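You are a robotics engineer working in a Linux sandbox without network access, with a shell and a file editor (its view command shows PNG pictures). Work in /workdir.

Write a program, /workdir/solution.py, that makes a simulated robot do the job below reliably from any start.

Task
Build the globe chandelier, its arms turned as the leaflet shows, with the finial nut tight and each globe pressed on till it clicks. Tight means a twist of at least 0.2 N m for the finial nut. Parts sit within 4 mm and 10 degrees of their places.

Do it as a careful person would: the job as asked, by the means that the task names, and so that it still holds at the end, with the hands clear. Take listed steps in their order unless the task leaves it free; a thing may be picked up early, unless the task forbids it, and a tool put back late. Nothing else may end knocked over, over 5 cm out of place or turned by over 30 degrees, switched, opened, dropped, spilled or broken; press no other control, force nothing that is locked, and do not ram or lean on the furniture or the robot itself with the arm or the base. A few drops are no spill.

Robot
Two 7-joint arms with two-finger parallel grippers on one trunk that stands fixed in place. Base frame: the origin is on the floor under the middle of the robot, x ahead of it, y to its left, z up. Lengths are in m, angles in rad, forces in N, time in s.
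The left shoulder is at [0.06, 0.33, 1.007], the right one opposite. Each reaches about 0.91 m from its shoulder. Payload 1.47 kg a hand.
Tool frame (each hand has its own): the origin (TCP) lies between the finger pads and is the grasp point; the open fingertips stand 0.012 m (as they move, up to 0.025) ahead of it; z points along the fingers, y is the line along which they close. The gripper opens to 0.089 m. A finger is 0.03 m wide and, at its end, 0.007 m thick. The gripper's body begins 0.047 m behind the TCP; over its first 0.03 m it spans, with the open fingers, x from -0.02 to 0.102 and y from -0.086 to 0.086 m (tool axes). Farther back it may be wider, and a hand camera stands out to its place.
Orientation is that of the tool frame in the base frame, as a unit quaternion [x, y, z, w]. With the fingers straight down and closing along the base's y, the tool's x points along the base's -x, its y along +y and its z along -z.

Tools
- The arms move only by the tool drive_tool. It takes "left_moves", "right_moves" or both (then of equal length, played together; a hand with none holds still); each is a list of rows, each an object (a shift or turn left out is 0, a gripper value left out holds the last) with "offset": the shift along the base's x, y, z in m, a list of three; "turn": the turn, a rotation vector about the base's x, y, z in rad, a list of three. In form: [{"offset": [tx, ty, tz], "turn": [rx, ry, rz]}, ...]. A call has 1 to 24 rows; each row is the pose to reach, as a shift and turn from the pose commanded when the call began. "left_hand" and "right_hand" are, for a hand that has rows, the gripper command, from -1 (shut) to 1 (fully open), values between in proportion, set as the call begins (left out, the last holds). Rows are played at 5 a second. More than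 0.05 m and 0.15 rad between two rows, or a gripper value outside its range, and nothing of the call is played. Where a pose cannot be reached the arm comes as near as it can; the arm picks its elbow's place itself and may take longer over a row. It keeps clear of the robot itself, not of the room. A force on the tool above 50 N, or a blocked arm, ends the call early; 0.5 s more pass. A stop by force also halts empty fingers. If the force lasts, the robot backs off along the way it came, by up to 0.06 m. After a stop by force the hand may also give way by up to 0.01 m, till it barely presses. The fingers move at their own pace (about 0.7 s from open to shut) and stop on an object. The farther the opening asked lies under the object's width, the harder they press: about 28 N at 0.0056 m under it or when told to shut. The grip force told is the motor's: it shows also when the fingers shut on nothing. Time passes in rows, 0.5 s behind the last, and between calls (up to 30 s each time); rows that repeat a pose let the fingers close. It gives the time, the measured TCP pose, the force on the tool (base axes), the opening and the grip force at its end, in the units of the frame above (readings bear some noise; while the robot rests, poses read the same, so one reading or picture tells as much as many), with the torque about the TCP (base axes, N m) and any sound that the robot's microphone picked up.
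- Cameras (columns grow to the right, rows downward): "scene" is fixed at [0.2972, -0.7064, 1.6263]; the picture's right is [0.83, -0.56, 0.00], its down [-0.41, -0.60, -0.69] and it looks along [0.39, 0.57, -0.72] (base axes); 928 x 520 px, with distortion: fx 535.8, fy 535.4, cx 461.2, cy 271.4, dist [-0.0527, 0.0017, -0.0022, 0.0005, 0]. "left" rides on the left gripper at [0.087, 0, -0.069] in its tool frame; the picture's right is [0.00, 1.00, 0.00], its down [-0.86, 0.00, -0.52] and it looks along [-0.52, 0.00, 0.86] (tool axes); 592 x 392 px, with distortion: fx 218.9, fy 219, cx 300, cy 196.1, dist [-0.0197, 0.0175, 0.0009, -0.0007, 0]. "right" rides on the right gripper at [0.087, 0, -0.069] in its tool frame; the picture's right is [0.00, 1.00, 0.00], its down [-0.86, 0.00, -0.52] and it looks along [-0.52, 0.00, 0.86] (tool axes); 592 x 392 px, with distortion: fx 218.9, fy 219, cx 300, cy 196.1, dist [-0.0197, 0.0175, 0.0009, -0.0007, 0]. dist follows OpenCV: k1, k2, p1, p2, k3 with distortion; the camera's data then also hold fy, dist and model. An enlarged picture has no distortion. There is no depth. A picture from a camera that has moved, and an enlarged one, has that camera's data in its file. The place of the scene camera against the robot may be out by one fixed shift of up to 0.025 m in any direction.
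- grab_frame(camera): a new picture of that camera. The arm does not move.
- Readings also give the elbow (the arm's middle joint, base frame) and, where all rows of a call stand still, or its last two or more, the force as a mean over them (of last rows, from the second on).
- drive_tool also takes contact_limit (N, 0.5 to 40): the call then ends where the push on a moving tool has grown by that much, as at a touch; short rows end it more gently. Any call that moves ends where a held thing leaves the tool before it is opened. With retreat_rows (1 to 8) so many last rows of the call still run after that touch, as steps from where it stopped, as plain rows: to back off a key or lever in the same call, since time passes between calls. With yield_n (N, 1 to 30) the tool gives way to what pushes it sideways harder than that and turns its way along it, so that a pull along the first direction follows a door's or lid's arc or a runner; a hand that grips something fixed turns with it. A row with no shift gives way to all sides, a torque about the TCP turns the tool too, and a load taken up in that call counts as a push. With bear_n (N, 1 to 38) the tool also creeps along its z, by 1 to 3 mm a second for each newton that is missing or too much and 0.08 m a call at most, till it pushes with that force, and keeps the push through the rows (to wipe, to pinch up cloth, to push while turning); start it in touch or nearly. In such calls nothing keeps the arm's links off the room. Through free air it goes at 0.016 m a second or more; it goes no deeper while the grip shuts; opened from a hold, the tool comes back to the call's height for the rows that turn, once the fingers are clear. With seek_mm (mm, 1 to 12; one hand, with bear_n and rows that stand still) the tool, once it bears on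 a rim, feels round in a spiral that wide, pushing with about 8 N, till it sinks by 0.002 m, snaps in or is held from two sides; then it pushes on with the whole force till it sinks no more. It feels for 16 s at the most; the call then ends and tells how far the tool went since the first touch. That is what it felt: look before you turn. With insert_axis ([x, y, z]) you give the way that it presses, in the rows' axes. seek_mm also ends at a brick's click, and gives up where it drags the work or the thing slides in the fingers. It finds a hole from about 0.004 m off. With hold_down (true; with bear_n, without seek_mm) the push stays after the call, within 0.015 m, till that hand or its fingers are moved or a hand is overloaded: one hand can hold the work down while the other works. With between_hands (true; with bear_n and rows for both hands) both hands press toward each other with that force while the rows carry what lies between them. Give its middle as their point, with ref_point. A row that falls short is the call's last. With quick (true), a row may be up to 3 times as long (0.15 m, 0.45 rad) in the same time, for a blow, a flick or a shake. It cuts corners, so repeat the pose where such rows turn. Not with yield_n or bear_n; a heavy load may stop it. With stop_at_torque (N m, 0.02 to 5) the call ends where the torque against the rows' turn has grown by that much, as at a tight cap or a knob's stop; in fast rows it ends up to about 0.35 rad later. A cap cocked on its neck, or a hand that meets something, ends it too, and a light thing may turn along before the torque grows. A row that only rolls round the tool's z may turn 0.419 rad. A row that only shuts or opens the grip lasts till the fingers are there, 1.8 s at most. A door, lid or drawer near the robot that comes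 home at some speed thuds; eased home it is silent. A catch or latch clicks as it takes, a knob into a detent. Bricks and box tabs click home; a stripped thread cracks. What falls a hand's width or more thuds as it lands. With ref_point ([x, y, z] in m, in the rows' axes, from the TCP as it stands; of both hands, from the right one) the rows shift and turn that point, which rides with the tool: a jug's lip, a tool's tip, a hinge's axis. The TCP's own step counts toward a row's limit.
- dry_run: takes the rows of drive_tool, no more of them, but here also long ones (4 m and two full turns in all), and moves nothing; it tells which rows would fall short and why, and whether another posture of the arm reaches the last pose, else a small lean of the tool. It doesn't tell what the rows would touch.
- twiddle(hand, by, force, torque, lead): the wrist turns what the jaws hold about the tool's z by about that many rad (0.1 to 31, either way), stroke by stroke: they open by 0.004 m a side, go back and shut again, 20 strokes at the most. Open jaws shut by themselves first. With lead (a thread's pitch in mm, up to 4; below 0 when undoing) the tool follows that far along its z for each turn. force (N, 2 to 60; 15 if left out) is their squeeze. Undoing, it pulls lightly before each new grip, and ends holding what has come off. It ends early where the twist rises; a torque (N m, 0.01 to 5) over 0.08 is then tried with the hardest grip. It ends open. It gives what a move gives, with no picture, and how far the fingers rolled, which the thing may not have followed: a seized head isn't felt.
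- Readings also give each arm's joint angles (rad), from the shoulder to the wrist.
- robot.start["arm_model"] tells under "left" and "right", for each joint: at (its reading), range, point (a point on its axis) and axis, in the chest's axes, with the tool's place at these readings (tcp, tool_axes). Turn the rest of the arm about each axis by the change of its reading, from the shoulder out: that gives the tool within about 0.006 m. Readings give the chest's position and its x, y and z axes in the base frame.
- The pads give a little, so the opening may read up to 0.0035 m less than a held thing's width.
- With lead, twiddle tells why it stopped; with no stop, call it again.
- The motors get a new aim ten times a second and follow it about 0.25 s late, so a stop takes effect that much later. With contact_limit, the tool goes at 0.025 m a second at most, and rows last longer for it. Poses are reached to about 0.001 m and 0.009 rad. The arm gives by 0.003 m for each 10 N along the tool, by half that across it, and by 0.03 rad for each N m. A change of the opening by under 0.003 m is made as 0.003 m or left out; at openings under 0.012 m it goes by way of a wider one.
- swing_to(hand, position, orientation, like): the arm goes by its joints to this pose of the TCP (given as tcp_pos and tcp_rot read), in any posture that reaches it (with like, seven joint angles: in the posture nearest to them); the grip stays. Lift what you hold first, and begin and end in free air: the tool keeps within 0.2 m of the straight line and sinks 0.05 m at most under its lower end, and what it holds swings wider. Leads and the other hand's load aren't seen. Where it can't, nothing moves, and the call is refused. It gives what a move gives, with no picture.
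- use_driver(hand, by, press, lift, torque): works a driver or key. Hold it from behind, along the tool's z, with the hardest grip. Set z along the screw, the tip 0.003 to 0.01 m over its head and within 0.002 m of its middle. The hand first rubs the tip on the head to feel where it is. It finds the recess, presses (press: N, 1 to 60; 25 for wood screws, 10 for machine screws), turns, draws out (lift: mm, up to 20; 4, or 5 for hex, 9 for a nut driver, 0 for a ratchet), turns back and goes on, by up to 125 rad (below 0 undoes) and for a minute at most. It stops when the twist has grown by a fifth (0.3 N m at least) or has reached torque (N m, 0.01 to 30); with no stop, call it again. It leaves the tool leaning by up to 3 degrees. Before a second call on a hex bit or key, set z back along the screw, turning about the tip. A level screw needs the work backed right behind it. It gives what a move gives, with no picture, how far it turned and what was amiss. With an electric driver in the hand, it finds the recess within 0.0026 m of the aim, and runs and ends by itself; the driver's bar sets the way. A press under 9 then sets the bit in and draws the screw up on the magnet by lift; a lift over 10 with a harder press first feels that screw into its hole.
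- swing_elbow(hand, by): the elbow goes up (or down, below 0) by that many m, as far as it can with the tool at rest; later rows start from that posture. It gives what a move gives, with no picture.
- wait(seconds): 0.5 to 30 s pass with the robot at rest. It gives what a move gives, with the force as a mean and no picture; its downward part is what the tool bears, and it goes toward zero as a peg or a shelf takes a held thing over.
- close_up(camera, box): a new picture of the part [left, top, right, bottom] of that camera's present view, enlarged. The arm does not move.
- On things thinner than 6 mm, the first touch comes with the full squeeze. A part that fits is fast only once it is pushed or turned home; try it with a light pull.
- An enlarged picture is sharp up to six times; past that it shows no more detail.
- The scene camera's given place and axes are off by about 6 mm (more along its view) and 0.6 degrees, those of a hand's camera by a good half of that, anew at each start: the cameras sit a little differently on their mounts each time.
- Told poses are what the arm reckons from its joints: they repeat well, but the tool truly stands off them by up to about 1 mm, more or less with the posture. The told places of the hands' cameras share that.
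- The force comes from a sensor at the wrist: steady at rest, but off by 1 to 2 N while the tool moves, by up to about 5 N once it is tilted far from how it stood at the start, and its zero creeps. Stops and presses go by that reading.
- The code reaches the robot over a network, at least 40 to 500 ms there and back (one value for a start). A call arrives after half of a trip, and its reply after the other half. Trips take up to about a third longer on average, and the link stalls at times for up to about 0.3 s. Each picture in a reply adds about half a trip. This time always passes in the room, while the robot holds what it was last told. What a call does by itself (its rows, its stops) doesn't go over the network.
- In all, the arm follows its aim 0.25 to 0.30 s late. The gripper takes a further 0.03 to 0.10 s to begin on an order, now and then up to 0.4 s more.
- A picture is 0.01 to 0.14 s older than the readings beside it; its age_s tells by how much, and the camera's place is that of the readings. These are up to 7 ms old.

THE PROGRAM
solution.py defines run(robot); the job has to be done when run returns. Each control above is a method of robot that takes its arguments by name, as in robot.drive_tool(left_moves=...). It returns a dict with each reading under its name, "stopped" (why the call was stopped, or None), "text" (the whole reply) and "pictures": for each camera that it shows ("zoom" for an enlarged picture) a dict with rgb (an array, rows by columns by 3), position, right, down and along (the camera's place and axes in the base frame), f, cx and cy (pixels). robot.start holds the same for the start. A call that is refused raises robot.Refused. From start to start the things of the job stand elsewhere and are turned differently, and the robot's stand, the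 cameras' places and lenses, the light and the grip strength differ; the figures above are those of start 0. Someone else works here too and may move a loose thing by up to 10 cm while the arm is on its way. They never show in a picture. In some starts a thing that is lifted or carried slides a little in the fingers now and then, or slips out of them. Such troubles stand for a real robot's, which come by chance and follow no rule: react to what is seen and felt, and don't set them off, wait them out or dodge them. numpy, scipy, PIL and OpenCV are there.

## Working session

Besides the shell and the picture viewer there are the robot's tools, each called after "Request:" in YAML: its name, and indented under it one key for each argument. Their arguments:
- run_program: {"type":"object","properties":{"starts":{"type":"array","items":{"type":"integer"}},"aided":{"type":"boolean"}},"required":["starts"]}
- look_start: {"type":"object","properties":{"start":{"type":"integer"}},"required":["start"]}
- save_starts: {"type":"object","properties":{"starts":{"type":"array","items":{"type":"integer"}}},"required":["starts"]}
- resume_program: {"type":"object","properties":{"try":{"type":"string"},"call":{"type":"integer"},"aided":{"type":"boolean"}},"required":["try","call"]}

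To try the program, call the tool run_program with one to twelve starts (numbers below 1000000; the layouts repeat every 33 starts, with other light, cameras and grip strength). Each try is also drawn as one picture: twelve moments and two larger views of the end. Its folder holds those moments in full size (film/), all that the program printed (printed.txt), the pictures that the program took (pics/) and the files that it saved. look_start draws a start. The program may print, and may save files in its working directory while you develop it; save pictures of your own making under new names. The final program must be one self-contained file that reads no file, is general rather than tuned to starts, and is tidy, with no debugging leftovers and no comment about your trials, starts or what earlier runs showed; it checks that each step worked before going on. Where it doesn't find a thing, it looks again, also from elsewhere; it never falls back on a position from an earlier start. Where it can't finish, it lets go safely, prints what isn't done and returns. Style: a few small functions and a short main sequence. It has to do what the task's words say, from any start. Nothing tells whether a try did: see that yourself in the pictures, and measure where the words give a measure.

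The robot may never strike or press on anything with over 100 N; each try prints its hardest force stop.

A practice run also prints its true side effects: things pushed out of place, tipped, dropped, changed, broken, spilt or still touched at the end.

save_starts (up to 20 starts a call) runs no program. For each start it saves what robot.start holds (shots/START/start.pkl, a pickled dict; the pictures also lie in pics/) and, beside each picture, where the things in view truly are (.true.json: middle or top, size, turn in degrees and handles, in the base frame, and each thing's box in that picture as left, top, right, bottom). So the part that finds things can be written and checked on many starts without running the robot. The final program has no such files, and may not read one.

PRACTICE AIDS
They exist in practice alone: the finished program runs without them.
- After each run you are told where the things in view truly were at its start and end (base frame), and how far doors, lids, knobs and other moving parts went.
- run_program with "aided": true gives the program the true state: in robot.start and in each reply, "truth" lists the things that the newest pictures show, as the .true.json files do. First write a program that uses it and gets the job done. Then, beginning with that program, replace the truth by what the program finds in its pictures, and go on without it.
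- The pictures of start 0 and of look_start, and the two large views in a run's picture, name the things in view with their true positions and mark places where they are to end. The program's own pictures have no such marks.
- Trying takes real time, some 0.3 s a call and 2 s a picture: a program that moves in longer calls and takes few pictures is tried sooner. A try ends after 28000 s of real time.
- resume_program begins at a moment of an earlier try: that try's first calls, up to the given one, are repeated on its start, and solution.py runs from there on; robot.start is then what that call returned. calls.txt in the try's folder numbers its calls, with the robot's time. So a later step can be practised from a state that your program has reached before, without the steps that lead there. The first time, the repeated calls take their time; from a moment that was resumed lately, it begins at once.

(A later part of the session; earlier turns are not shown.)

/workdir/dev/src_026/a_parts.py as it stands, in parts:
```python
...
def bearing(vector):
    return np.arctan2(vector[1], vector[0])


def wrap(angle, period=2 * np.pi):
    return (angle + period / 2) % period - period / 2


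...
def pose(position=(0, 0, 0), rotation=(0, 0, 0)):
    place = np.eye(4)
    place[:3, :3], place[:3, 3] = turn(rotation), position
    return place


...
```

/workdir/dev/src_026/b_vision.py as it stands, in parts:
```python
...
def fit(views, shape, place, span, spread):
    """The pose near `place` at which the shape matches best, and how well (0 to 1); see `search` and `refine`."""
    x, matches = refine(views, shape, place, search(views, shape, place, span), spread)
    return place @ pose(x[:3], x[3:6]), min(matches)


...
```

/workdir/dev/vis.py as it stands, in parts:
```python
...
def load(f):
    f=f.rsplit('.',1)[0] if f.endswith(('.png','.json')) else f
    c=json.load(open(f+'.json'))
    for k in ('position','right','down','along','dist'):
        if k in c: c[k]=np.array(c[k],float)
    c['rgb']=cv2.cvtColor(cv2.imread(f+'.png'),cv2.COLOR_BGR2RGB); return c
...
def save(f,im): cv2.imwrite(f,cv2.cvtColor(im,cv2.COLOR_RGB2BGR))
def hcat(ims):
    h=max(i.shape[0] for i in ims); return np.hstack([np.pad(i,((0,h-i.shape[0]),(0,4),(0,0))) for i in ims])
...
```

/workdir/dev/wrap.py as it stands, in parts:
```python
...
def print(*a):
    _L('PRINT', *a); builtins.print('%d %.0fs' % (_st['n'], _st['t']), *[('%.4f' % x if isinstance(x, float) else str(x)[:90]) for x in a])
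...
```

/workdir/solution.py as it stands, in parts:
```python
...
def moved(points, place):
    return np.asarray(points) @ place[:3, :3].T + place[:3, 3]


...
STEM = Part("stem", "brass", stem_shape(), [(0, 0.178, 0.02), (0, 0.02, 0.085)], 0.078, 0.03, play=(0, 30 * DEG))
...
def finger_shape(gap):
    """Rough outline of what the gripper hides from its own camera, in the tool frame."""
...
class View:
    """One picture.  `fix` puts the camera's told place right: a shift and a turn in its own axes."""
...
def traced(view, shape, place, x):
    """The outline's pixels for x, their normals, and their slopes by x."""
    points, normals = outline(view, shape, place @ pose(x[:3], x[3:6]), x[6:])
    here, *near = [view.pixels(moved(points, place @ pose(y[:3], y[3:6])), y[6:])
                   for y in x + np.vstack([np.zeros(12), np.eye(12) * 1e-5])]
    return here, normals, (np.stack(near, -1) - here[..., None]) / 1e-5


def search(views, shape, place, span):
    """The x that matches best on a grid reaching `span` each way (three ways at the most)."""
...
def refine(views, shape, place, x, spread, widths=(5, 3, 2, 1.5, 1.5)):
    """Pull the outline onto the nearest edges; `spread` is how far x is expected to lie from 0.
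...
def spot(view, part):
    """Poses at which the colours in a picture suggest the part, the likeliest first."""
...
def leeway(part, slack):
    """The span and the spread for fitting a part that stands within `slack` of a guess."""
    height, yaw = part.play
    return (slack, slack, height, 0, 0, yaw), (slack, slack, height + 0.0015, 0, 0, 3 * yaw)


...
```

Request:
run_program:
  starts: [32,218,1011,5006,77777,123456,250001,400400,555562,654321,808080,987654]
  aided: false

```text
start 32: the program ran to its end; ended at 942 s after 565 calls; force stops 0; side effects: none; picture: runs/027_start32/film.png
truly, at the start (base frame, m): chandelier stem middle [0.682, 0.014, 0.835], turned -73.0 degrees; long brass arm middle [0.686, 0.304, 0.76], turned -4.0 degrees; spacer sleeve middle [0.559, -0.4, 0.755], turned -81.0 degrees; medium brass arm middle [0.689, 0.386, 0.76], turned 2.0 degrees; spacer sleeve middle [0.63, -0.454, 0.755], turned -72.0 degrees; short brass arm middle [0.634, 0.207, 0.76], turned 14.0 degrees; opal globe middle [0.569, -0.25, 0.775], turned -90.0 degrees; opal globe middle [0.654, -0.25, 0.775], turned -90.0 degrees; opal globe middle [0.739, -0.25, 0.775], turned -90.0 degrees; opal globe middle [0.569, -0.335, 0.775], turned -90.0 degrees; opal globe middle [0.654, -0.335, 0.775], turned -90.0 degrees; opal globe middle [0.739, -0.335, 0.775], turned -90.0 degrees; finial nut middle [0.736, -0.425, 0.753], turned -57.0 degrees
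truly, at the end (base frame, m): chandelier stem middle [0.569, -0.051, 0.835], turned -80.0 degrees; long brass arm middle [0.569, -0.051, 0.82], turned -80.0 degrees; spacer sleeve middle [0.57, -0.052, 0.885], turned 110.0 degrees; medium brass arm middle [0.569, -0.051, 0.87], turned -20.0 degrees; spacer sleeve middle [0.57, -0.051, 0.835], turned -83.0 degrees; short brass arm middle [0.569, -0.051, 0.92], turned -141.0 degrees; opal globe middle [0.543, 0.096, 0.849], turned 129.0 degrees; opal globe middle [0.595, -0.199, 0.849], turned -81.0 degrees; opal globe middle [0.461, -0.012, 0.899], turned 160.0 degrees; opal globe middle [0.677, -0.091, 0.899], turned 8.0 degrees; opal globe middle [0.631, -0.001, 0.949], turned 40.0 degrees; finial nut middle [0.569, -0.051, 0.933], turned -84.0 degrees
Trying again: the short arm did not go on.
The finial nut is tight at 0.33 N m.
The chandelier is built, and every globe has clicked.

start 218: the program ran to its end; ended at 1085 s after 547 calls; force stops 0; side effects: none; picture: runs/027_start218/film.png
truly, at the start (base frame, m): chandelier stem middle [0.699, 0.019, 0.835], turned -95.0 degrees; long brass arm middle [0.705, 0.31, 0.76], turned -6.0 degrees; spacer sleeve middle [0.528, -0.449, 0.755], turned -89.0 degrees; medium brass arm middle [0.758, 0.4, 0.76], turned -7.0 degrees; spacer sleeve middle [0.645, -0.455, 0.755], turned -82.0 degrees; short brass arm middle [0.677, 0.15, 0.76], turned 8.0 degrees; opal globe middle [0.569, -0.25, 0.775], turned -90.0 degrees; opal globe middle [0.654, -0.25, 0.775], turned -90.0 degrees; opal globe middle [0.739, -0.25, 0.775], turned -90.0 degrees; opal globe middle [0.57, -0.336, 0.775], turned -88.0 degrees; opal globe middle [0.654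, -0.335, 0.775], turned -90.0 degrees; opal globe middle [0.739, -0.335, 0.775], turned -90.0 degrees; finial nut middle [0.846, -0.364, 0.753], turned -82.0 degrees
truly, at the end (base frame, m): chandelier stem middle [0.562, -0.054, 0.835], turned -81.0 degrees; long brass arm middle [0.562, -0.054, 0.82], turned -81.0 degrees; medium brass arm middle [0.562, -0.054, 0.87], turned -21.0 degrees; spacer sleeve middle [0.563, -0.055, 0.835], turned -63.0 degrees; short brass arm middle [0.562, -0.055, 0.92], turned -142.0 degrees; opal globe middle [0.54, 0.094, 0.849], turned 130.0 degrees; opal globe middle [0.585, -0.203, 0.849], turned -80.0 degrees; opal globe middle [0.455, -0.012, 0.899], turned 155.0 degrees; opal globe middle [0.67, -0.096, 0.899], turned 41.0 degrees; opal globe middle [0.626, -0.005, 0.949], turned 34.0 degrees
The finial nut is tight at 0.33 N m.
The chandelier is built, and every globe has clicked.

start 1011: the program ran to its end; ended at 972 s after 524 calls; force stops 0; side effects: none; picture: runs/027_start1011/film.png
truly, at the start (base frame, m): chandelier stem middle [0.721, -0.042, 0.835], turned -67.0 degrees; long brass arm middle [0.786, 0.317, 0.76], turned -4.0 degrees; spacer sleeve middle [0.522, -0.428, 0.755], turned -65.0 degrees; medium brass arm middle [0.725, 0.414, 0.76], turned 11.0 degrees; spacer sleeve middle [0.668, -0.423, 0.755], turned -125.0 degrees; short brass arm middle [0.616, 0.14, 0.76], turned -11.0 degrees; opal globe middle [0.569, -0.25, 0.775], turned -90.0 degrees; opal globe middle [0.654, -0.25, 0.775], turned -90.0 degrees; opal globe middle [0.739, -0.25, 0.775], turned -90.0 degrees; opal globe middle [0.569, -0.335, 0.775], turned -90.0 degrees; opal globe middle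 [0.654, -0.335, 0.775], turned -90.0 degrees; opal globe middle [0.739, -0.335, 0.775], turned -90.0 degrees; finial nut middle [0.718, -0.411, 0.753], turned -71.0 degrees
truly, at the end (base frame, m): chandelier stem middle [0.573, -0.053, 0.835], turned -80.0 degrees; long brass arm middle [0.573, -0.053, 0.82], turned -79.0 degrees; spacer sleeve middle [0.573, -0.053, 0.885], turned -114.0 degrees; medium brass arm middle [0.573, -0.053, 0.87], turned -19.0 degrees; spacer sleeve middle [0.573, -0.053, 0.835], turned 121.0 degrees; short brass arm middle [0.573, -0.053, 0.92], turned -139.0 degrees; opal globe middle [0.544, 0.095, 0.849], turned 131.0 degrees; opal globe middle [0.601, -0.2, 0.849], turned -80.0 degrees; opal globe middle [0.464, -0.015, 0.899], turned 162.0 degrees; opal globe middle [0.681, -0.091, 0.899], turned 41.0 degrees; opal globe middle [0.512, -0.105, 0.949], turned -124.0 degrees; opal globe middle [0.633, 0.0, 0.949], turned 42.0 degrees; finial nut middle [0.573, -0.053, 0.933], turned -81.0 degrees
The finial nut is tight at 0.33 N m.
The chandelier is built, and every globe has clicked.

start 5006: the program ran to its end; ended at 1013 s after 561 calls; force stops 0; side effects: none; picture: runs/027_start5006/film.png
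truly, at the start (base frame, m): chandelier stem middle [0.698, 0.005, 0.835], turned -64.0 degrees; long brass arm middle [0.692, 0.309, 0.76], turned 5.0 degrees; spacer sleeve middle [0.602, -0.438, 0.755], turned -71.0 degrees; medium brass arm middle [0.749, 0.417, 0.76], turned -14.0 degrees; spacer sleeve middle [0.71, -0.417, 0.755], turned -110.0 degrees; short brass arm middle [0.74, 0.197, 0.76], turned 6.0 degrees; opal globe middle [0.568, -0.251, 0.775], turned -87.0 degrees; opal globe middle [0.654, -0.25, 0.775], turned -90.0 degrees; opal globe middle [0.738, -0.251, 0.775], turned -91.0 degrees; opal globe middle [0.569, -0.335, 0.775], turned -90.0 degrees; opal globe middle [0.654, -0.335, 0.775], turned -90.0 degrees; opal globe middle [0.739, -0.335, 0.775], turned -90.0 degrees; finial nut middle [0.761, -0.443, 0.753], turned -85.0 degrees
truly, at the end (base frame, m): chandelier stem middle [0.578, -0.047, 0.835], turned -20.0 degrees; long brass arm middle [0.579, -0.047, 0.82], turned -80.0 degrees; spacer sleeve middle [0.579, -0.047, 0.835], turned -71.0 degrees; medium brass arm middle [0.578, -0.047, 0.87], turned -21.0 degrees; short brass arm middle [0.578, -0.047, 0.92], turned 38.0 degrees; opal globe middle [0.553, 0.101, 0.849], turned 104.0 degrees; opal globe middle [0.604, -0.195, 0.849], turned -79.0 degrees; opal globe middle [0.471, -0.006, 0.899], turned 160.0 degrees; opal globe middle [0.686, -0.088, 0.899], turned 41.0 degrees; opal globe middle [0.641, 0.002, 0.949], turned 41.0 degrees; finial nut middle [0.578, -0.047, 0.933], turned -96.0 degrees
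The finial nut is tight at 0.29 N m.
The chandelier is built, and every globe has clicked.

start 77777: the program ran to its end; ended at 940 s after 552 calls; force stops 0; side effects: none; picture: runs/027_start77777/film.png
truly, at the start (base frame, m): chandelier stem middle [0.678, -0.026, 0.835], turned -83.0 degrees; long brass arm middle [0.682, 0.314, 0.76], turned -3.0 degrees; spacer sleeve middle [0.599, -0.468, 0.755], turned -80.0 degrees; medium brass arm middle [0.708, 0.43, 0.76], turned -1.0 degrees; spacer sleeve middle [0.684, -0.418, 0.755], turned -102.0 degrees; short brass arm middle [0.708, 0.158, 0.76], turned 29.0 degrees; opal globe middle [0.569, -0.25, 0.775], turned -90.0 degrees; opal globe middle [0.654, -0.25, 0.775], turned -90.0 degrees; opal globe middle [0.739, -0.25, 0.775], turned -90.0 degrees; opal globe middle [0.569, -0.335, 0.775], turned -90.0 degrees; opal globe middle [0.653, -0.336, 0.775], turned -89.0 degrees; opal globe middle [0.739, -0.335, 0.775], turned -90.0 degrees; finial nut middle [0.742, -0.447, 0.753], turned -77.0 degrees
truly, at the end (base frame, m): chandelier stem middle [0.575, -0.051, 0.835], turned -80.0 degrees; long brass arm middle [0.575, -0.051, 0.82], turned -80.0 degrees; spacer sleeve middle [0.575, -0.051, 0.835], turned -62.0 degrees; medium brass arm middle [0.575, -0.051, 0.87], turned -20.0 degrees; short brass arm middle [0.575, -0.051, 0.92], turned 41.0 degrees; opal globe middle [0.549, 0.097, 0.849], turned 131.0 degrees; opal globe middle [0.602, -0.198, 0.849], turned -79.0 degrees; opal globe middle [0.467, -0.011, 0.899], turned 161.0 degrees; opal globe middle [0.683, -0.09, 0.899], turned 40.0 degrees; opal globe middle [0.636, 0.001, 0.949], turned 41.0 degrees
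Trying again: the sleeve is not in the fingers.
The finial nut is tight at 0.33 N m.
The chandelier is built, and every globe has clicked.

start 123456: the program ran to its end; ended at 1190 s after 681 calls; force stops 0; side effects: none; picture: runs/027_start123456/film.png
truly, at the start (base frame, m): chandelier stem middle [0.673, -0.019, 0.835], turned -83.0 degrees; long brass arm middle [0.754, 0.291, 0.76], turned 1.0 degrees; spacer sleeve middle [0.592, -0.413, 0.755], turned -116.0 degrees; medium brass arm middle [0.666, 0.382, 0.76], turned 18.0 degrees; spacer sleeve middle [0.72, -0.427, 0.755], turned -92.0 degrees; short brass arm middle [0.739, 0.149, 0.76], turned -32.0 degrees; opal globe middle [0.57, -0.249, 0.775], turned -86.0 degrees; opal globe middle [0.654, -0.25, 0.775], turned -90.0 degrees; opal globe middle [0.739, -0.25, 0.775], turned -90.0 degrees; opal globe middle [0.569, -0.337, 0.775], turned -85.0 degrees; opal globe middle [0.654, -0.335, 0.775], turned -90.0 degrees; opal globe middle [0.738, -0.337, 0.775], turned -91.0 degrees; finial nut middle [0.766, -0.453, 0.753], turned -105.0 degrees
truly, at the end (base frame, m): chandelier stem middle [0.57, -0.052, 0.835], turned -80.0 degrees; long brass arm middle [0.57, -0.052, 0.82], turned -80.0 degrees; spacer sleeve middle [0.57, -0.052, 0.835], turned -89.0 degrees; medium brass arm middle [0.57, -0.052, 0.87], turned -21.0 degrees; spacer sleeve middle [0.57, -0.052, 0.885], turned -126.0 degrees; short brass arm middle [0.57, -0.052, 0.92], turned 38.0 degrees; opal globe middle [0.544, 0.096, 0.849], turned 134.0 degrees; opal globe middle [0.596, -0.2, 0.849], turned -80.0 degrees; opal globe middle [0.463, -0.011, 0.899], turned 161.0 degrees; opal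 globe middle [0.677, -0.093, 0.899], turned 44.0 degrees; opal globe middle [0.507, -0.101, 0.949], turned 175.0 degrees; opal globe middle [0.633, -0.002, 0.949], turned 39.0 degrees; finial nut middle [0.57, -0.052, 0.933], turned -116.0 degrees
Trying again: the stem is nowhere to be seen.
Trying again: the stem is nowhere to be seen.
Trying again: the stem is nowhere to be seen.
Trying again: the stem is nowhere to be seen.
Trying again: the stem is nowhere to be seen.
Trying again: the stem is nowhere to be seen.
Trying again: the stem is nowhere to be seen.
Trying again: a move stopped in row 4 (left hand): the held thing left the tool; the commanded pose is now the measured one.
The finial nut is tight at 0.33 N m.
The chandelier is built, and every globe has clicked.

start 250001: the program ran to its end; ended at 910 s after 544 calls; force stops 0; side effects: none; picture: runs/027_start250001/film.png
truly, at the start (base frame, m): chandelier stem middle [0.721, -0.024, 0.835], turned -90.0 degrees; long brass arm middle [0.719, 0.298, 0.76], turned 3.0 degrees; spacer sleeve middle [0.601, -0.439, 0.755], turned -56.0 degrees; medium brass arm middle [0.713, 0.432, 0.76], turned 2.0 degrees; spacer sleeve middle [0.652, -0.406, 0.755], turned -93.0 degrees; short brass arm middle [0.73, 0.201, 0.76], turned -9.0 degrees; opal globe middle [0.569, -0.25, 0.775], turned -90.0 degrees; opal globe middle [0.654, -0.25, 0.775], turned -90.0 degrees; opal globe middle [0.739, -0.25, 0.775], turned -90.0 degrees; opal globe middle [0.569, -0.335, 0.775], turned -90.0 degrees; opal globe middle [0.654, -0.335, 0.775], turned -90.0 degrees; opal globe middle [0.739, -0.335, 0.775], turned -90.0 degrees; finial nut middle [0.693, -0.451, 0.753], turned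 -69.0 degrees
truly, at the end (base frame, m): chandelier stem middle [0.57, -0.054, 0.835], turned -80.0 degrees; long brass arm middle [0.57, -0.054, 0.82], turned -79.0 degrees; spacer sleeve middle [0.57, -0.055, 0.835], turned 173.0 degrees; medium brass arm middle [0.57, -0.054, 0.87], turned -20.0 degrees; spacer sleeve middle [0.57, -0.054, 0.885], turned -97.0 degrees; short brass arm middle [0.569, -0.054, 0.92], turned 41.0 degrees; opal globe middle [0.54, 0.093, 0.849], turned 130.0 degrees; opal globe middle [0.6, -0.201, 0.849], turned -80.0 degrees; opal globe middle [0.462, -0.014, 0.899], turned 161.0 degrees; opal globe middle [0.678, -0.094, 0.899], turned 40.0 degrees; opal globe middle [0.509, -0.106, 0.949], turned -125.0 degrees; opal globe middle [0.63, -0.002, 0.949], turned 70.0 degrees; finial nut middle [0.57, -0.054, 0.933], turned -80.0 degrees
The finial nut is tight at 0.33 N m.
The chandelier is built, and every globe has clicked.

start 400400: the program ran to its end; ended at 990 s after 562 calls; force stops 0; side effects: none; picture: runs/027_start400400/film.png
truly, at the start (base frame, m): chandelier stem middle [0.731, 0.024, 0.835], turned -114.0 degrees; long brass arm middle [0.664, 0.327, 0.76], turned 1.0 degrees; spacer sleeve middle [0.562, -0.464, 0.755], turned -70.0 degrees; medium brass arm middle [0.676, 0.395, 0.76], turned -3.0 degrees; spacer sleeve middle [0.771, -0.405, 0.755], turned -84.0 degrees; short brass arm middle [0.707, 0.209, 0.76], turned 13.0 degrees; opal globe middle [0.569, -0.25, 0.775], turned -90.0 degrees; opal globe middle [0.654, -0.25, 0.775], turned -90.0 degrees; opal globe middle [0.739, -0.25, 0.775], turned -90.0 degrees; opal globe middle [0.569, -0.335, 0.775], turned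 -90.0 degrees; opal globe middle [0.654, -0.335, 0.775], turned -90.0 degrees; opal globe middle [0.739, -0.335, 0.775], turned -90.0 degrees; finial nut middle [0.695, -0.407, 0.753], turned -88.0 degrees
truly, at the end (base frame, m): chandelier stem middle [0.579, -0.05, 0.835], turned -80.0 degrees; long brass arm middle [0.58, -0.05, 0.82], turned -80.0 degrees; spacer sleeve middle [0.58, -0.049, 0.885], turned -61.0 degrees; medium brass arm middle [0.58, -0.05, 0.87], turned -20.0 degrees; spacer sleeve middle [0.58, -0.05, 0.835], turned -71.0 degrees; short brass arm middle [0.579, -0.05, 0.92], turned 41.0 degrees; opal globe middle [0.554, 0.098, 0.849], turned 131.0 degrees; opal globe middle [0.606, -0.197, 0.849], turned -79.0 degrees; opal globe middle [0.471, -0.011, 0.899], turned 162.0 degrees; opal globe middle [0.688, -0.089, 0.899], turned 41.0 degrees; opal globe middle [0.64, 0.003, 0.949], turned 42.0 degrees; finial nut middle [0.579, -0.05, 0.933], turned -94.0 degrees
The finial nut is tight at 0.33 N m.
The chandelier is built, and every globe has clicked.

start 555562: the program ran to its end; ended at 1023 s after 537 calls; force stops 0; side effects: none; picture: runs/027_start555562/film.png
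truly, at the start (base frame, m): chandelier stem middle [0.7, 0.038, 0.835], turned -102.0 degrees; long brass arm middle [0.697, 0.312, 0.76], turned 4.0 degrees; spacer sleeve middle [0.582, -0.442, 0.755], turned -81.0 degrees; medium brass arm middle [0.661, 0.413, 0.76], turned -12.0 degrees; spacer sleeve middle [0.665, -0.412, 0.755], turned -59.0 degrees; short brass arm middle [0.707, 0.227, 0.76], turned 12.0 degrees; opal globe middle [0.569, -0.25, 0.775], turned -90.0 degrees; opal globe middle [0.654, -0.25, 0.775], turned -90.0 degrees; opal globe middle [0.739, -0.25, 0.775], turned -90.0 degrees; opal globe middle [0.569, -0.335, 0.775], turned -90.0 degrees; opal globe middle [0.654, -0.335, 0.775], turned -90.0 degrees; opal globe middle [0.739, -0.335, 0.775], turned -90.0 degrees; finial nut middle [0.738, -0.427, 0.753], turned -117.0 degrees
truly, at the end (base frame, m): chandelier stem middle [0.572, -0.052, 0.835], turned -81.0 degrees; long brass arm middle [0.572, -0.052, 0.82], turned -81.0 degrees; spacer sleeve middle [0.573, -0.052, 0.835], turned -66.0 degrees; medium brass arm middle [0.572, -0.052, 0.87], turned -21.0 degrees; short brass arm middle [0.572, -0.052, 0.92], turned 39.0 degrees; opal globe middle [0.548, 0.096, 0.849], turned 129.0 degrees; opal globe middle [0.597, -0.2, 0.849], turned -81.0 degrees; opal globe middle [0.465, -0.011, 0.899], turned 160.0 degrees; opal globe middle [0.68, -0.093, 0.899], turned 39.0 degrees; opal globe middle [0.51, -0.103, 0.949], turned 175.0 degrees; opal globe middle [0.634, -0.002, 0.949], turned 100.0 degrees; finial nut middle [0.572, -0.052, 0.933], turned -78.0 degrees
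The finial nut is tight at 0.33 N m.
The chandelier is built, and every globe has clicked.

start 654321: the program ran to its end; ended at 968 s after 551 calls; force stops 0; side effects: none; picture: runs/027_start654321/film.png
truly, at the start (base frame, m): chandelier stem middle [0.754, 0.005, 0.835], turned -87.0 degrees; long brass arm middle [0.783, 0.316, 0.76], turned 1.0 degrees; spacer sleeve middle [0.561, -0.42, 0.755], turned -101.0 degrees; medium brass arm middle [0.754, 0.383, 0.76], turned 2.0 degrees; spacer sleeve middle [0.752, -0.425, 0.755], turned -103.0 degrees; short brass arm middle [0.614, 0.207, 0.76], turned 9.0 degrees; opal globe middle [0.569, -0.25, 0.775], turned -90.0 degrees; opal globe middle [0.655, -0.249, 0.775], turned -83.0 degrees; opal globe middle [0.739, -0.25, 0.775], turned -90.0 degrees; opal globe middle [0.569, -0.335, 0.775], turned -90.0 degrees; opal globe middle [0.654, -0.335, 0.775], turned -90.0 degrees; opal globe middle [0.739, -0.335, 0.775], turned -90.0 degrees; finial nut middle [0.696, -0.428, 0.753], turned -83.0 degrees
truly, at the end (base frame, m): chandelier stem middle [0.58, -0.05, 0.835], turned -80.0 degrees; long brass arm middle [0.58, -0.05, 0.82], turned -80.0 degrees; spacer sleeve middle [0.581, -0.051, 0.885], turned -93.0 degrees; medium brass arm middle [0.581, -0.05, 0.87], turned -21.0 degrees; spacer sleeve middle [0.58, -0.05, 0.835], turned 142.0 degrees; short brass arm middle [0.58, -0.05, 0.92], turned -142.0 degrees; opal globe middle [0.555, 0.098, 0.849], turned 130.0 degrees; opal globe middle [0.606, -0.198, 0.849], turned -73.0 degrees; opal globe middle [0.473, -0.01, 0.899], turned 160.0 degrees; opal globe middle [0.688, -0.091, 0.899], turned 39.0 degrees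; opal globe middle [0.518, -0.1, 0.949], turned -125.0 degrees; opal globe middle [0.643, -0.001, 0.949], turned 40.0 degrees; finial nut middle [0.58, -0.05, 0.933], turned -94.0 degrees
The finial nut is tight at 0.33 N m.
The chandelier is built, and every globe has clicked.

start 808080: the program ran to its end; ended at 1050 s after 575 calls; force stops 0; side effects: none; picture: runs/027_start808080/film.png
truly, at the start (base frame, m): chandelier stem middle [0.682, 0.025, 0.835], turned -83.0 degrees; long brass arm middle [0.699, 0.305, 0.76], turned 5.0 degrees; spacer sleeve middle [0.567, -0.441, 0.755], turned -61.0 degrees; medium brass arm middle [0.641, 0.409, 0.76], turned 3.0 degrees; spacer sleeve middle [0.715, -0.439, 0.755], turned -66.0 degrees; short brass arm middle [0.734, 0.228, 0.76], turned 4.0 degrees; opal globe middle [0.569, -0.25, 0.775], turned -90.0 degrees; opal globe middle [0.654, -0.25, 0.775], turned -90.0 degrees; opal globe middle [0.739, -0.25, 0.775], turned -90.0 degrees; opal globe middle [0.569, -0.335, 0.775], turned -90.0 degrees; opal globe middle [0.654, -0.335, 0.775], turned -90.0 degrees; opal globe middle [0.739, -0.335, 0.775], turned -90.0 degrees; finial nut middle [0.77, -0.443, 0.753], turned -79.0 degrees
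truly, at the end (base frame, m): chandelier stem middle [0.57, -0.051, 0.835], turned -80.0 degrees; long brass arm middle [0.57, -0.051, 0.82], turned -79.0 degrees; spacer sleeve middle [0.569, -0.051, 0.835], turned -48.0 degrees; medium brass arm middle [0.57, -0.051, 0.87], turned -19.0 degrees; spacer sleeve middle [0.571, -0.051, 0.885], turned -116.0 degrees; short brass arm middle [0.57, -0.051, 0.92], turned 40.0 degrees; opal globe middle [0.543, 0.096, 0.849], turned 131.0 degrees; opal globe middle [0.598, -0.199, 0.849], turned -80.0 degrees; opal globe middle [0.462, -0.013, 0.899], turned 161.0 degrees; opal globe middle [0.679, -0.089, 0.899], turned 10.0 degrees; opal globe middle [0.631, 0.0, 0.949], turned 41.0 degrees; finial nut middle [0.57, -0.051, 0.933], turned -88.0 degrees
Trying again: the short arm is not where it should be.
The finial nut is tight at 0.33 N m.
The chandelier is built, and every globe has clicked.

start 987654: the program ran to its end; ended at 985 s after 561 calls; force stops 0; side effects: none; picture: runs/027_start987654/film.png
truly, at the start (base frame, m): chandelier stem middle [0.754, 0.005, 0.835], turned -87.0 degrees; long brass arm middle [0.783, 0.316, 0.76], turned 1.0 degrees; spacer sleeve middle [0.561, -0.42, 0.755], turned -101.0 degrees; medium brass arm middle [0.754, 0.383, 0.76], turned 2.0 degrees; spacer sleeve middle [0.752, -0.425, 0.755], turned -103.0 degrees; short brass arm middle [0.614, 0.207, 0.76], turned 9.0 degrees; opal globe middle [0.569, -0.25, 0.775], turned -90.0 degrees; opal globe middle [0.655, -0.249, 0.775], turned -83.0 degrees; opal globe middle [0.739, -0.25, 0.775], turned -90.0 degrees; opal globe middle [0.569, -0.335, 0.775], turned -90.0 degrees; opal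 globe middle [0.654, -0.335, 0.775], turned -90.0 degrees; opal globe middle [0.739, -0.335, 0.775], turned -90.0 degrees; finial nut middle [0.696, -0.428, 0.753], turned -83.0 degrees
truly, at the end (base frame, m): chandelier stem middle [0.572, -0.051, 0.835], turned -80.0 degrees; long brass arm middle [0.572, -0.051, 0.82], turned -80.0 degrees; spacer sleeve middle [0.573, -0.052, 0.885], turned -92.0 degrees; medium brass arm middle [0.572, -0.051, 0.87], turned -20.0 degrees; spacer sleeve middle [0.573, -0.052, 0.835], turned 140.0 degrees; short brass arm middle [0.572, -0.051, 0.92], turned -142.0 degrees; opal globe middle [0.547, 0.097, 0.849], turned 130.0 degrees; opal globe middle [0.598, -0.199, 0.849], turned -74.0 degrees; opal globe middle [0.464, -0.012, 0.899], turned 155.0 degrees; opal globe middle [0.68, -0.091, 0.899], turned 40.0 degrees; opal globe middle [0.635, -0.002, 0.949], turned 44.0 degrees; finial nut middle [0.572, -0.051, 0.933], turned -94.0 degrees
Trying again: a move stopped in row 4 (left hand): the held thing left the tool; the commanded pose is now the measured one.
The finial nut is tight at 0.33 N m.
The chandelier is built, and every globe has clicked.
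```

```bash
cd /workdir
d=runs/027_start123456; awk '$1+0>0 && $1<=150 {printf "%s:%s:%s ", $1,$2,substr($NF,1,2)}' $d/calls.txt; echo; ls $d/pics | grep png | head -100 | tr '\n' ' '; cat dev/mont.py; cat dev/vis.py | head -40
```

```text
1:1.8:dr 2:4.0:sw 3:4.9:dr 4:7.2:dr 5:8.0:dr 6:11.5:dr 7:11.7:gr 8:11.9:cl 9:12.2:cl 10:16.3:dr 11:16.5:gr 12:19.2:dr 13:19.4:gr 14:22.0:dr 15:22.2:gr 16:22.5:cl 17:27.7:dr 18:29.1:sw 19:30.0:dr 20:32.7:dr 21:32.9:gr 22:33.2:cl 23:33.4:cl 24:37.3:dr 25:37.5:gr 26:40.1:dr 27:40.3:gr 28:43.0:dr 29:43.2:gr 30:43.6:cl 31:48.0:dr 32:48.9:dr 33:51.8:dr 34:52.0:gr 35:52.3:cl 36:52.5:cl 37:56.5:dr 38:56.6:gr 39:59.2:dr 40:59.4:gr 41:62.0:dr 42:62.1:gr 43:62.5:cl 44:66.8:dr 45:68.5:sw 46:69.4:dr 47:72.1:dr 48:72.2:gr 49:72.6:cl 50:72.8:cl 51:76.7:dr 52:76.9:gr 53:79.5:dr 54:79.9:gr 55:82.5:dr 56:82.6:gr 57:82.9:cl 58:87.3:dr 59:88.5:sw 60:89.4:dr 61:92.1:dr 62:92.2:gr 63:92.5:cl 64:92.7:cl 65:96.7:dr 66:96.9:gr 67:99.5:dr 68:99.7:gr 69:102.3:dr 70:102.4:gr 71:102.7:cl 72:107.1:dr 73:108.3:sw 74:109.1:dr 75:111.8:dr 76:112.0:gr 77:112.3:cl 78:112.6:cl 79:116.6:dr 80:116.7:gr 81:119.3:dr 82:119.5:gr 83:122.1:dr 84:122.3:gr 85:122.6:cl 86:126.9:dr 87:128.2:sw 88:129.0:dr 89:131.7:dr 90:131.8:gr 91:132.1:cl 92:132.3:cl 93:136.3:dr 94:136.5:gr 95:139.1:dr 96:139.3:gr 97:141.9:dr 98:142.1:gr 99:142.4:cl 100:146.8:dr 101:147.7:dr 102:150.3:dr 103:150.5:gr 104:150.8:cl 105:151.0:cl 106:155.2:dr 107:155.4:gr 108:158.0:dr 109:158.2:gr 110:160.8:dr 111:160.9:gr 112:161.2:cl 113:162.8:dr 114:167.9:dr 115:170.4:dr 116:171.8:dr 117:172.0:cl 118:172.5:cl 119:174.7:dr 120:177.8:dr 121:179.1:dr 122:180.0:dr 123:180.8:dr 124:181.7:dr 125:182.6:dr 126:183.5:dr 127:187.7:dr 128:188.8:dr 129:190.9:dr 130:192.3:dr 131:192.4:cl 132:192.7:cl 133:194.3:dr 134:195.9:dr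 135:198.2:dr 136:198.3:cl 137:198.5:cl 138:201.9:dr 139:202.1:cl 140:202.3:cl 141:205.7:dr 142:205.8:cl 143:206.0:cl 144:209.5:dr 145:209.6:cl 146:209.8:cl 147:216.0:dr 148:218.2:dr 149:220.7:sw 150:221.7:dr 
000_left.png 000_right.png 000_scene.png 008_left.png 009_zoom.png 010_zoom.png 013_left.png 016_left.png 018_left.png 019_zoom.png 026_left.png 027_zoom.png 028_zoom.png 030_left.png 033_left.png 035_left.png 036_zoom.png 041_left.png 042_zoom.png 043_zoom.png 046_left.png 048_left.png 051_left.png 052_zoom.png 058_left.png 059_zoom.png 060_zoom.png 063_left.png 065_left.png 068_left.png 069_zoom.png 075_left.png 076_zoom.png 077_zoom.png 080_left.png 082_left.png 085_left.png 086_zoom.png 092_left.png 093_zoom.png 094_zoom.png 097_left.png 099_left.png 101_left.png 102_zoom.png 108_left.png 109_zoom.png 110_zoom.png 113_left.png 115_left.png 117_left.png 118_zoom.png 123_left.png 124_zoom.png 125_zoom.png 128_left.png 130_left.png 132_left.png 133_zoom.png 139_zoom.png 140_zoom.png 155_zoom.png 156_zoom.png 161_zoom.png 162_zoom.png 164_zoom.png 165_zoom.png 167_zoom.png 168_zoom.png 171_zoom.png 172_zoom.png 179_zoom.png 180_zoom.png 182_zoom.png 183_zoom.png 185_zoom.png 186_zoom.png 189_zoom.png 190_zoom.png 197_left.png 198_zoom.png 199_zoom.png 203_zoom.png 204_zoom.png 217_zoom.png 218_zoom.png 219_zoom.png 220_zoom.png 228_zoom.png 229_zoom.png 235_right.png 236_zoom.png 241_zoom.png 252_zoom.png 253_zoom.png 254_zoom.png 259_zoom.png 264_left.png 265_zoom.png 266_zoom.png import sys,cv2,numpy as np
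# usage: mont.py out cols width files...
out,cols,w=sys.argv[1],int(sys.argv[2]),int(sys.argv[3]); fs=sys.argv[4:]
h=w*2//3; ims=[]
for f in fs:
    im=cv2.imread(f); s=min(w/im.shape[1],h/im.shape[0]); im=cv2.resize(im,None,fx=s,fy=s,interpolation=cv2.INTER_AREA if s<1 else cv2.INTER_CUBIC)
    c=np.zeros((h,w,3),np.uint8); c[:im.shape[0],:im.shape[1]]=im[:h,:w]; cv2.putText(c,f.split('/')[-1][:-4],(4,16),0,0.5,(0,0,255),1); ims.append(c)
while len(ims)%cols: ims.append(np.zeros((h,w,3),np.uint8))
cv2.imwrite(out,np.vstack([np.hstack(ims[i:i+cols]) for i in range(0,len(ims),cols)]))
import numpy as np, cv2, json
def load(f):
    f=f.rsplit('.',1)[0] if f.endswith(('.png','.json')) else f
    c=json.load(open(f+'.json'))
    for k in ('position','right','down','along','dist'):
        if k in c: c[k]=np.array(c[k],float)
    c['rgb']=cv2.cvtColor(cv2.imread(f+'.png'),cv2.COLOR_BGR2RGB); return c
def proj(c,P):
    P=np.asarray(P,float)-c['position']; z=P@c['along']; x=P@c['right']/z; y=P@c['down']/z
    if 'dist' in c:
        k1,k2,p1,p2,k3=c['dist']; r2=x*x+y*y; k=1+k1*r2+k2*r2*r2
        x,y=x*k+2*p1*x*y+p2*(r2+2*x*x),y*k+p1*(r2+2*y*y)+2*p2*x*y
    return np.stack([x*c['f']+c['cx'],y*c.get('fy',c['f'])+c['cy']],-1)
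def rect(c,o,eu,ev,hu,hv,res,grid=0.005):
    nu,nv=int(hu/res),int(hv/res)
    u,v=np.meshgrid(np.arange(-nu,nu+1)*res,np.arange(-nv,nv+1)*res)
    p=proj(c,np.array(o)+u[...,None]*np.array(eu)+v[...,None]*np.array(ev)).astype('f')
    im=cv2.remap(c['rgb'],p[...,0],p[...,1],cv2.INTER_CUBIC)
    if grid:
        s=grid/res
        ov=im.copy()
        for k in range(-100,100):
            col=(255,0,0) if k==0 else (0,0,255) if k%2==0 else (0,160,255)
            cv2.line(ov,(int(round(nu+k*s)),0),(int(round(nu+k*s)),2*nv),col,1); cv2.line(ov,(0,int(round(nv+k*s))),(2*nu,int(round(nv+k*s))),col,1)
        im=cv2.addWeighted(im,0.65,ov,0.35,0)
    return im
def save(f,im): cv2.imwrite(f,cv2.cvtColor(im,cv2.COLOR_RGB2BGR))
def hcat(ims):
    h=max(i.shape[0] for i in ims); return np.hstack([np.pad(i,((0,h-i.shape[0]),(0,4),(0,0))) for i in ims])
def vcat(ims):
    h=max(i.shape[1] for i in ims); return np.vstack([np.pad(i,((0,4),(0,h-i.shape[1]),(0,0))) for i in ims])
```

```bash
cd /workdir; p=runs/027_start123456/pics; python dev/mont.py /tmp/m.png 3 592 $p/008_left.png $p/009_zoom.png $p/010_zoom.png $p/013_left.png $p/016_left.png $p/018_left.png $p/019_zoom.png $p/133_zoom.png $p/139_zoom.png; cat $p/009_zoom.json; cat $p/008_left.json
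```

```text
{"position": [0.5145, 0.0399, 1.0997], "right": [0.0026, 1.0, 0.0023], "down": [0.8554, -0.0033, 0.5181], "along": [0.5181, 0.0006, -0.8554], "f": 1174.6, "cx": 616.0, "cy": -26.3, "age_s": 0.082}{"position": [0.5146, 0.0399, 1.0998], "right": [0.0025, 1.0, 0.0021], "down": [0.8553, -0.0032, 0.5183], "along": [0.5183, 0.0005, -0.8553], "f": 218.9, "cx": 300.0, "cy": 196.1, "fy": 219.0, "dist": [-0.0197, 0.0175, 0.0009, -0.0007, 0], "model": "radial", "age_s": 0.092}
```

View /tmp/m.png

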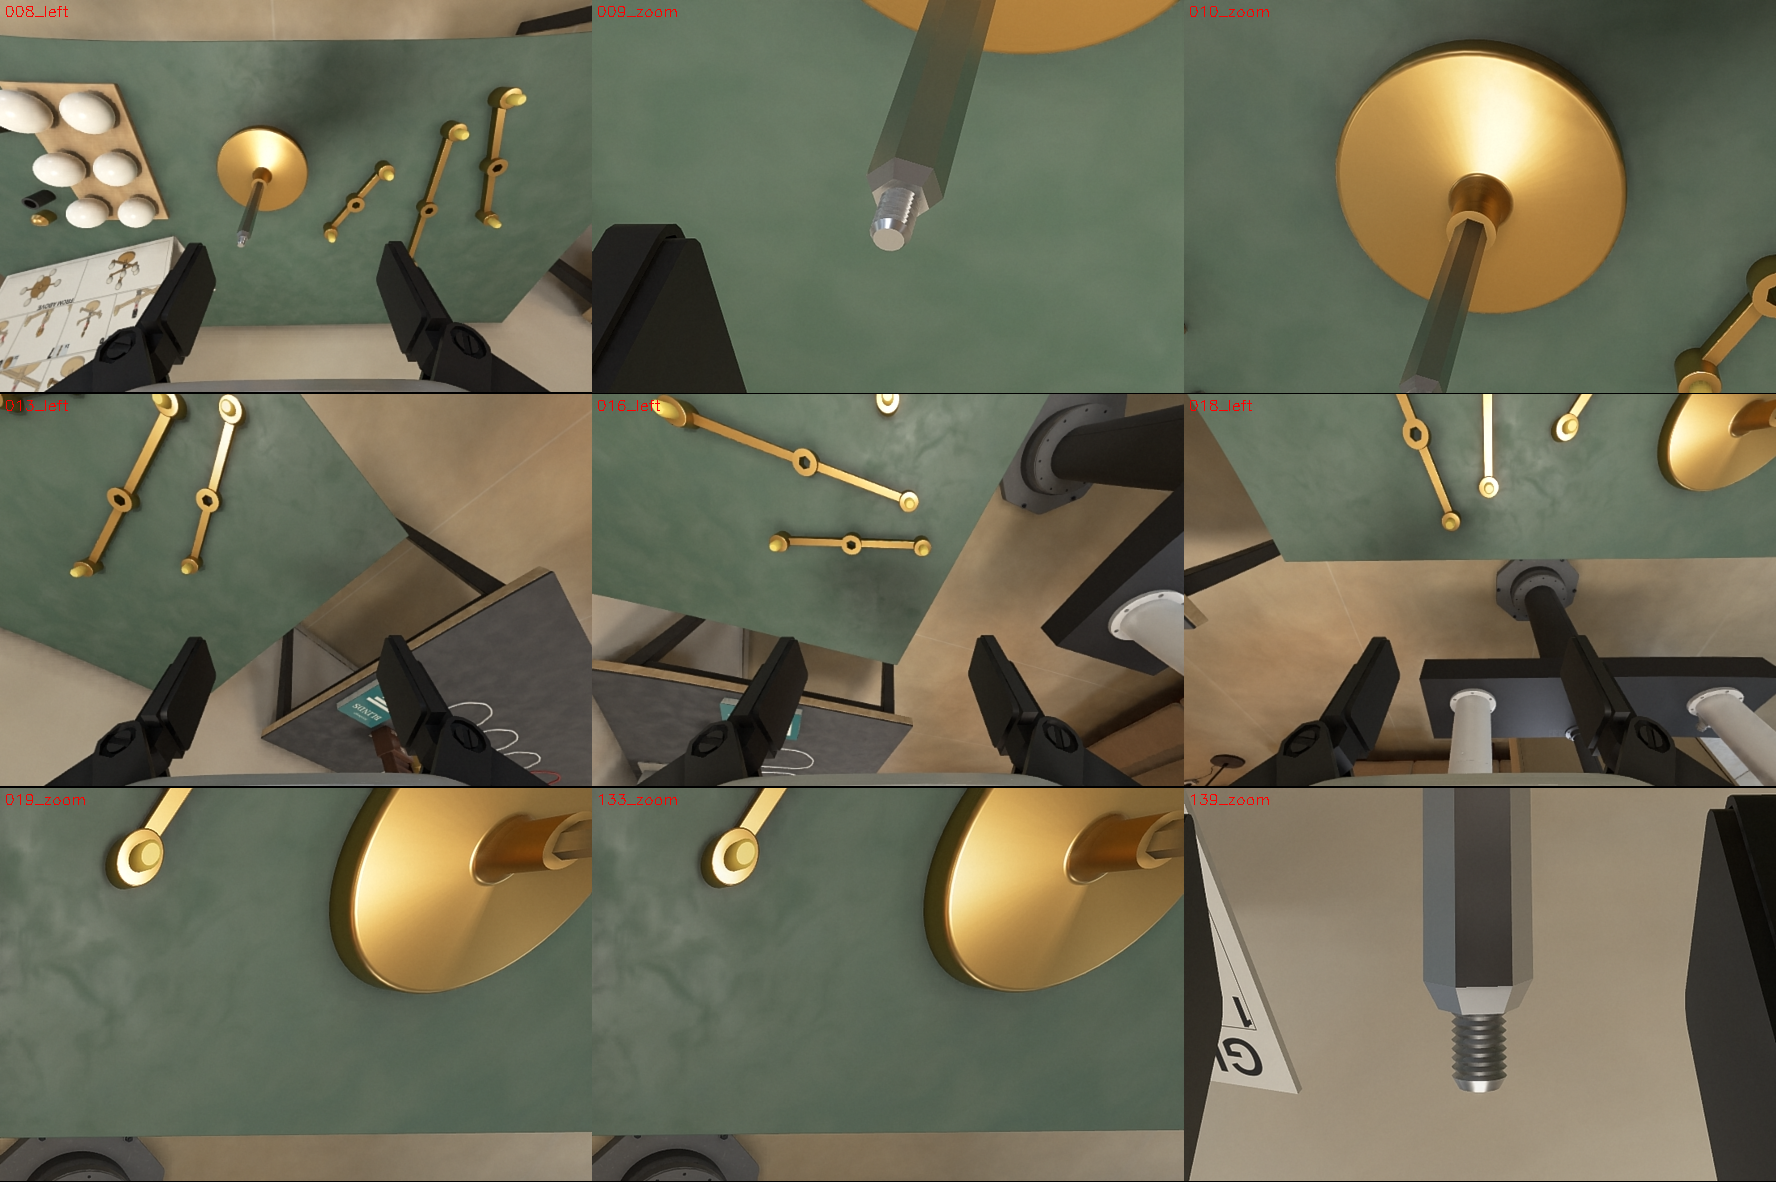

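```bash
cd /workdir; cat > dev/t_stem.py <<'EOF'
import sys, glob, json, importlib.util, numpy as np, cv2
sys.path.insert(0, 'dev'); import vis
spec = importlib.util.spec_from_file_location('S', 'solution.py'); S = importlib.util.module_from_spec(spec); sys.modules['S'] = S; spec.loader.exec_module(S)
np.set_printoptions(precision=4, suppress=True, linewidth=200)
def view(f, gap=0.089):
    c = vis.load(f); cam = np.eye(4); cam[:3, :3] = np.array([c['right'], c['down'], c['along']]).T; cam[:3, 3] = c['position']
    tool = cam @ np.linalg.inv(S.CAMERA)
    return S.View(c, np.zeros(6), [S.moved(p, tool) for p in S.finger_shape(gap)])
def draw(v, shape, place, x):
    here, n, _ = S.traced(v, shape, place, x); im = v.rgb.copy()
    for p in here: cv2.circle(im, tuple(p.round().astype(int)), 1, (255, 0, 255), -1)
    return im
if __name__ == '__main__':
    p = 'runs/027_start123456/pics/'; out = []
    for o, a, b in (('008', '009', '010'), ('123', '124', '125')):
        g = S.spot(view(p + o + '_left'), S.STEM); print([q[:3, 3] for q in g])
        vs = [view(p + a + '_zoom'), view(p + b + '_zoom')]
        span, spread = S.leeway(S.STEM, 0.018); spread = np.append(np.pad(spread, (0, 6 - len(spread))), S.MOUNTING)
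        x0 = S.search(vs, S.STEM.shape, g[0], span); x, m = S.refine(vs, S.STEM.shape, g[0], x0, spread)
        print(x0[:6], x, m)
        out.append(vis.hcat([draw(v, S.STEM.shape, g[0], y) for y in (x0, x) for v in vs]))
    vis.save('/tmp/o.png', np.vstack([out[0][:, :1192], out[0][:, 1192:]]))
EOF
python dev/t_stem.py
```

```text
[array([ 0.676, -0.024,  0.74 ])]
[0.0006 0.     0.     0.     0.     0.0491] [ 0.001   0.0006  0.0001 -0.      0.      0.1203 -0.     -0.0002  0.0003 -0.0023  0.002   0.0013] [np.float64(0.5497835497835498), np.float64(0.8413597733711048)]
[array([ 0.676, -0.024,  0.74 ])]
[0.0006 0.     0.     0.     0.     0.0654] [ 0.0009  0.0014  0.     -0.      0.      0.2194 -0.     -0.0001  0.0001 -0.002   0.0037  0.0023] [np.float64(0.5841121495327103), np.float64(0.8153409090909091)]
```

View /tmp/o.png

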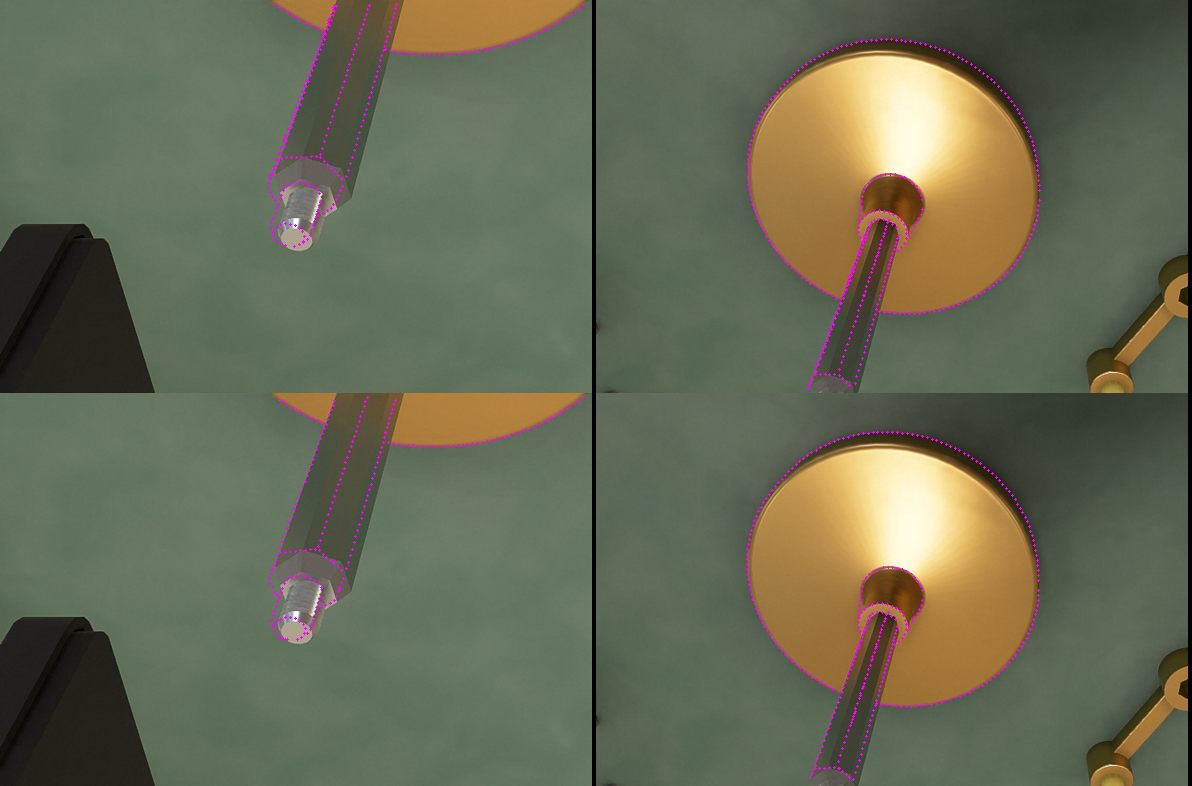

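```bash
cd /workdir; nproc; cat > dev/t_stem2.py <<'EOF'
import sys, glob, json, re, pickle, numpy as np, cv2
sys.path.insert(0, 'dev'); from t_stem import S, view
from multiprocessing import Pool
cv2.setNumThreads(1); D = S.DEG
YAW = {20: -95, 21: -67, 22: -75, 23: -64, 24: -101, 25: -91, 26: -90, 27: -92, 28: -89, 29: -83, 30: -87, 31: -76, 32: -73}
for n in range(20):
    for f in glob.glob('shots/%d/pics/*.true.json' % n):
        t = json.load(open(f)); t = t if isinstance(t, list) else next(v for v in t.values() if isinstance(v, list))
        for e in t:
            if 'stem' in e['name']: YAW[n] = e['yaw']
def spread_of(spread): return np.append(np.pad(spread, (0, 6 - len(spread))), S.MOUNTING)
def old(vs, g):
    span, spread = S.leeway(S.STEM, 0.018); return S.fit(vs, S.STEM.shape, g, span, spread_of(spread))
def multi(yaws, play):
    def f(vs, g):
        return max((S.fit(vs, S.STEM.shape, g @ S.pose(rotation=y * D * S.UP), (0.018, 0.018, 0, 0, 0, play * D), spread_of((0.018, 0.018, 0.0015, 0, 0, 30 * D))) for y in yaws), key=lambda r: r[1])
    return f
VAR = {'old': old, 'm3': multi((-20, 0, 20), 10), 'm3n': multi((-20, 0, 20), 0), 'm4n': multi((-15, 0, 15, 30), 0)}
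def one(d):
    pics = [f for f in sorted(glob.glob(d + '/pics/*.png')) if '/000_' not in f]
    if len(pics) < 3 or not pics[0].endswith('_left.png'): return None
    o = view(pics[0])
    if np.linalg.norm(o.picture['position'] - (0.514, 0.04, 1.1)) > 0.01: return None
    g = S.spot(o, S.STEM)[0]; vs = [view(pics[1]), view(pics[2])]; n = int(d.split('start')[1]); r = {}
    for k, f in VAR.items():
        p, q = f(vs, g); r[k] = (q, S.wrap(S.bearing(p[:3, 0]) / D - YAW[n % 33], 60))
    return d, r
if __name__ == '__main__':
    dirs = {}
    for d in sorted(glob.glob('runs/0[12]*')): dirs[d.split('start')[1]] = d
    R = [r for r in Pool(4).map(one, list(dirs.values())) if r]
    print(len(R))
    for k in VAR:
        q, e = np.array([r[k] for _, r in R]).T
        print(k, 'q', np.percentile(q, [0, 3, 10, 50]).round(2), 'err', np.percentile(abs(e), [50, 90, 97, 100]).round(1))
    for d, r in R:
        if any(q < 0.76 or abs(e) > 5 for q, e in r.values()): print(d, {k: '%.2f %.0f' % v for k, v in r.items()})
EOF
time python dev/t_stem2.py
```

```text
2
92
old q [0.55 0.72 0.82 0.9 ] err [ 0.3  1.   4.7 29.9]
m3 q [0.73 0.81 0.84 0.91] err [0.3 0.9 1.1 1.2]
m3n q [0.73 0.79 0.84 0.91] err [0.3 0.9 1.2 1.6]
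m4n q [0.74 0.79 0.84 0.91] err [0.3 0.9 1.2 1.4]
runs/018_start35 {'old': '0.73 8', 'm3': '0.86 -0', 'm3n': '0.86 -0', 'm4n': '0.86 -0'}
runs/023_start75 {'old': '0.74 -7', 'm3': '0.84 -0', 'm3n': '0.91 0', 'm4n': '0.84 -0'}
runs/026_start31 {'old': '0.65 -0', 'm3': '0.85 -0', 'm3n': '0.85 -0', 'm4n': '0.85 -0'}
runs/027_start123456 {'old': '0.55 30', 'm3': '0.87 0', 'm3n': '0.87 0', 'm4n': '0.87 0'}
runs/027_start654321 {'old': '0.70 -0', 'm3': '0.73 -0', 'm3n': '0.73 -0', 'm4n': '0.74 -0'}
real	1m39.081s
user	2m46.824s
sys	0m10.483s
```

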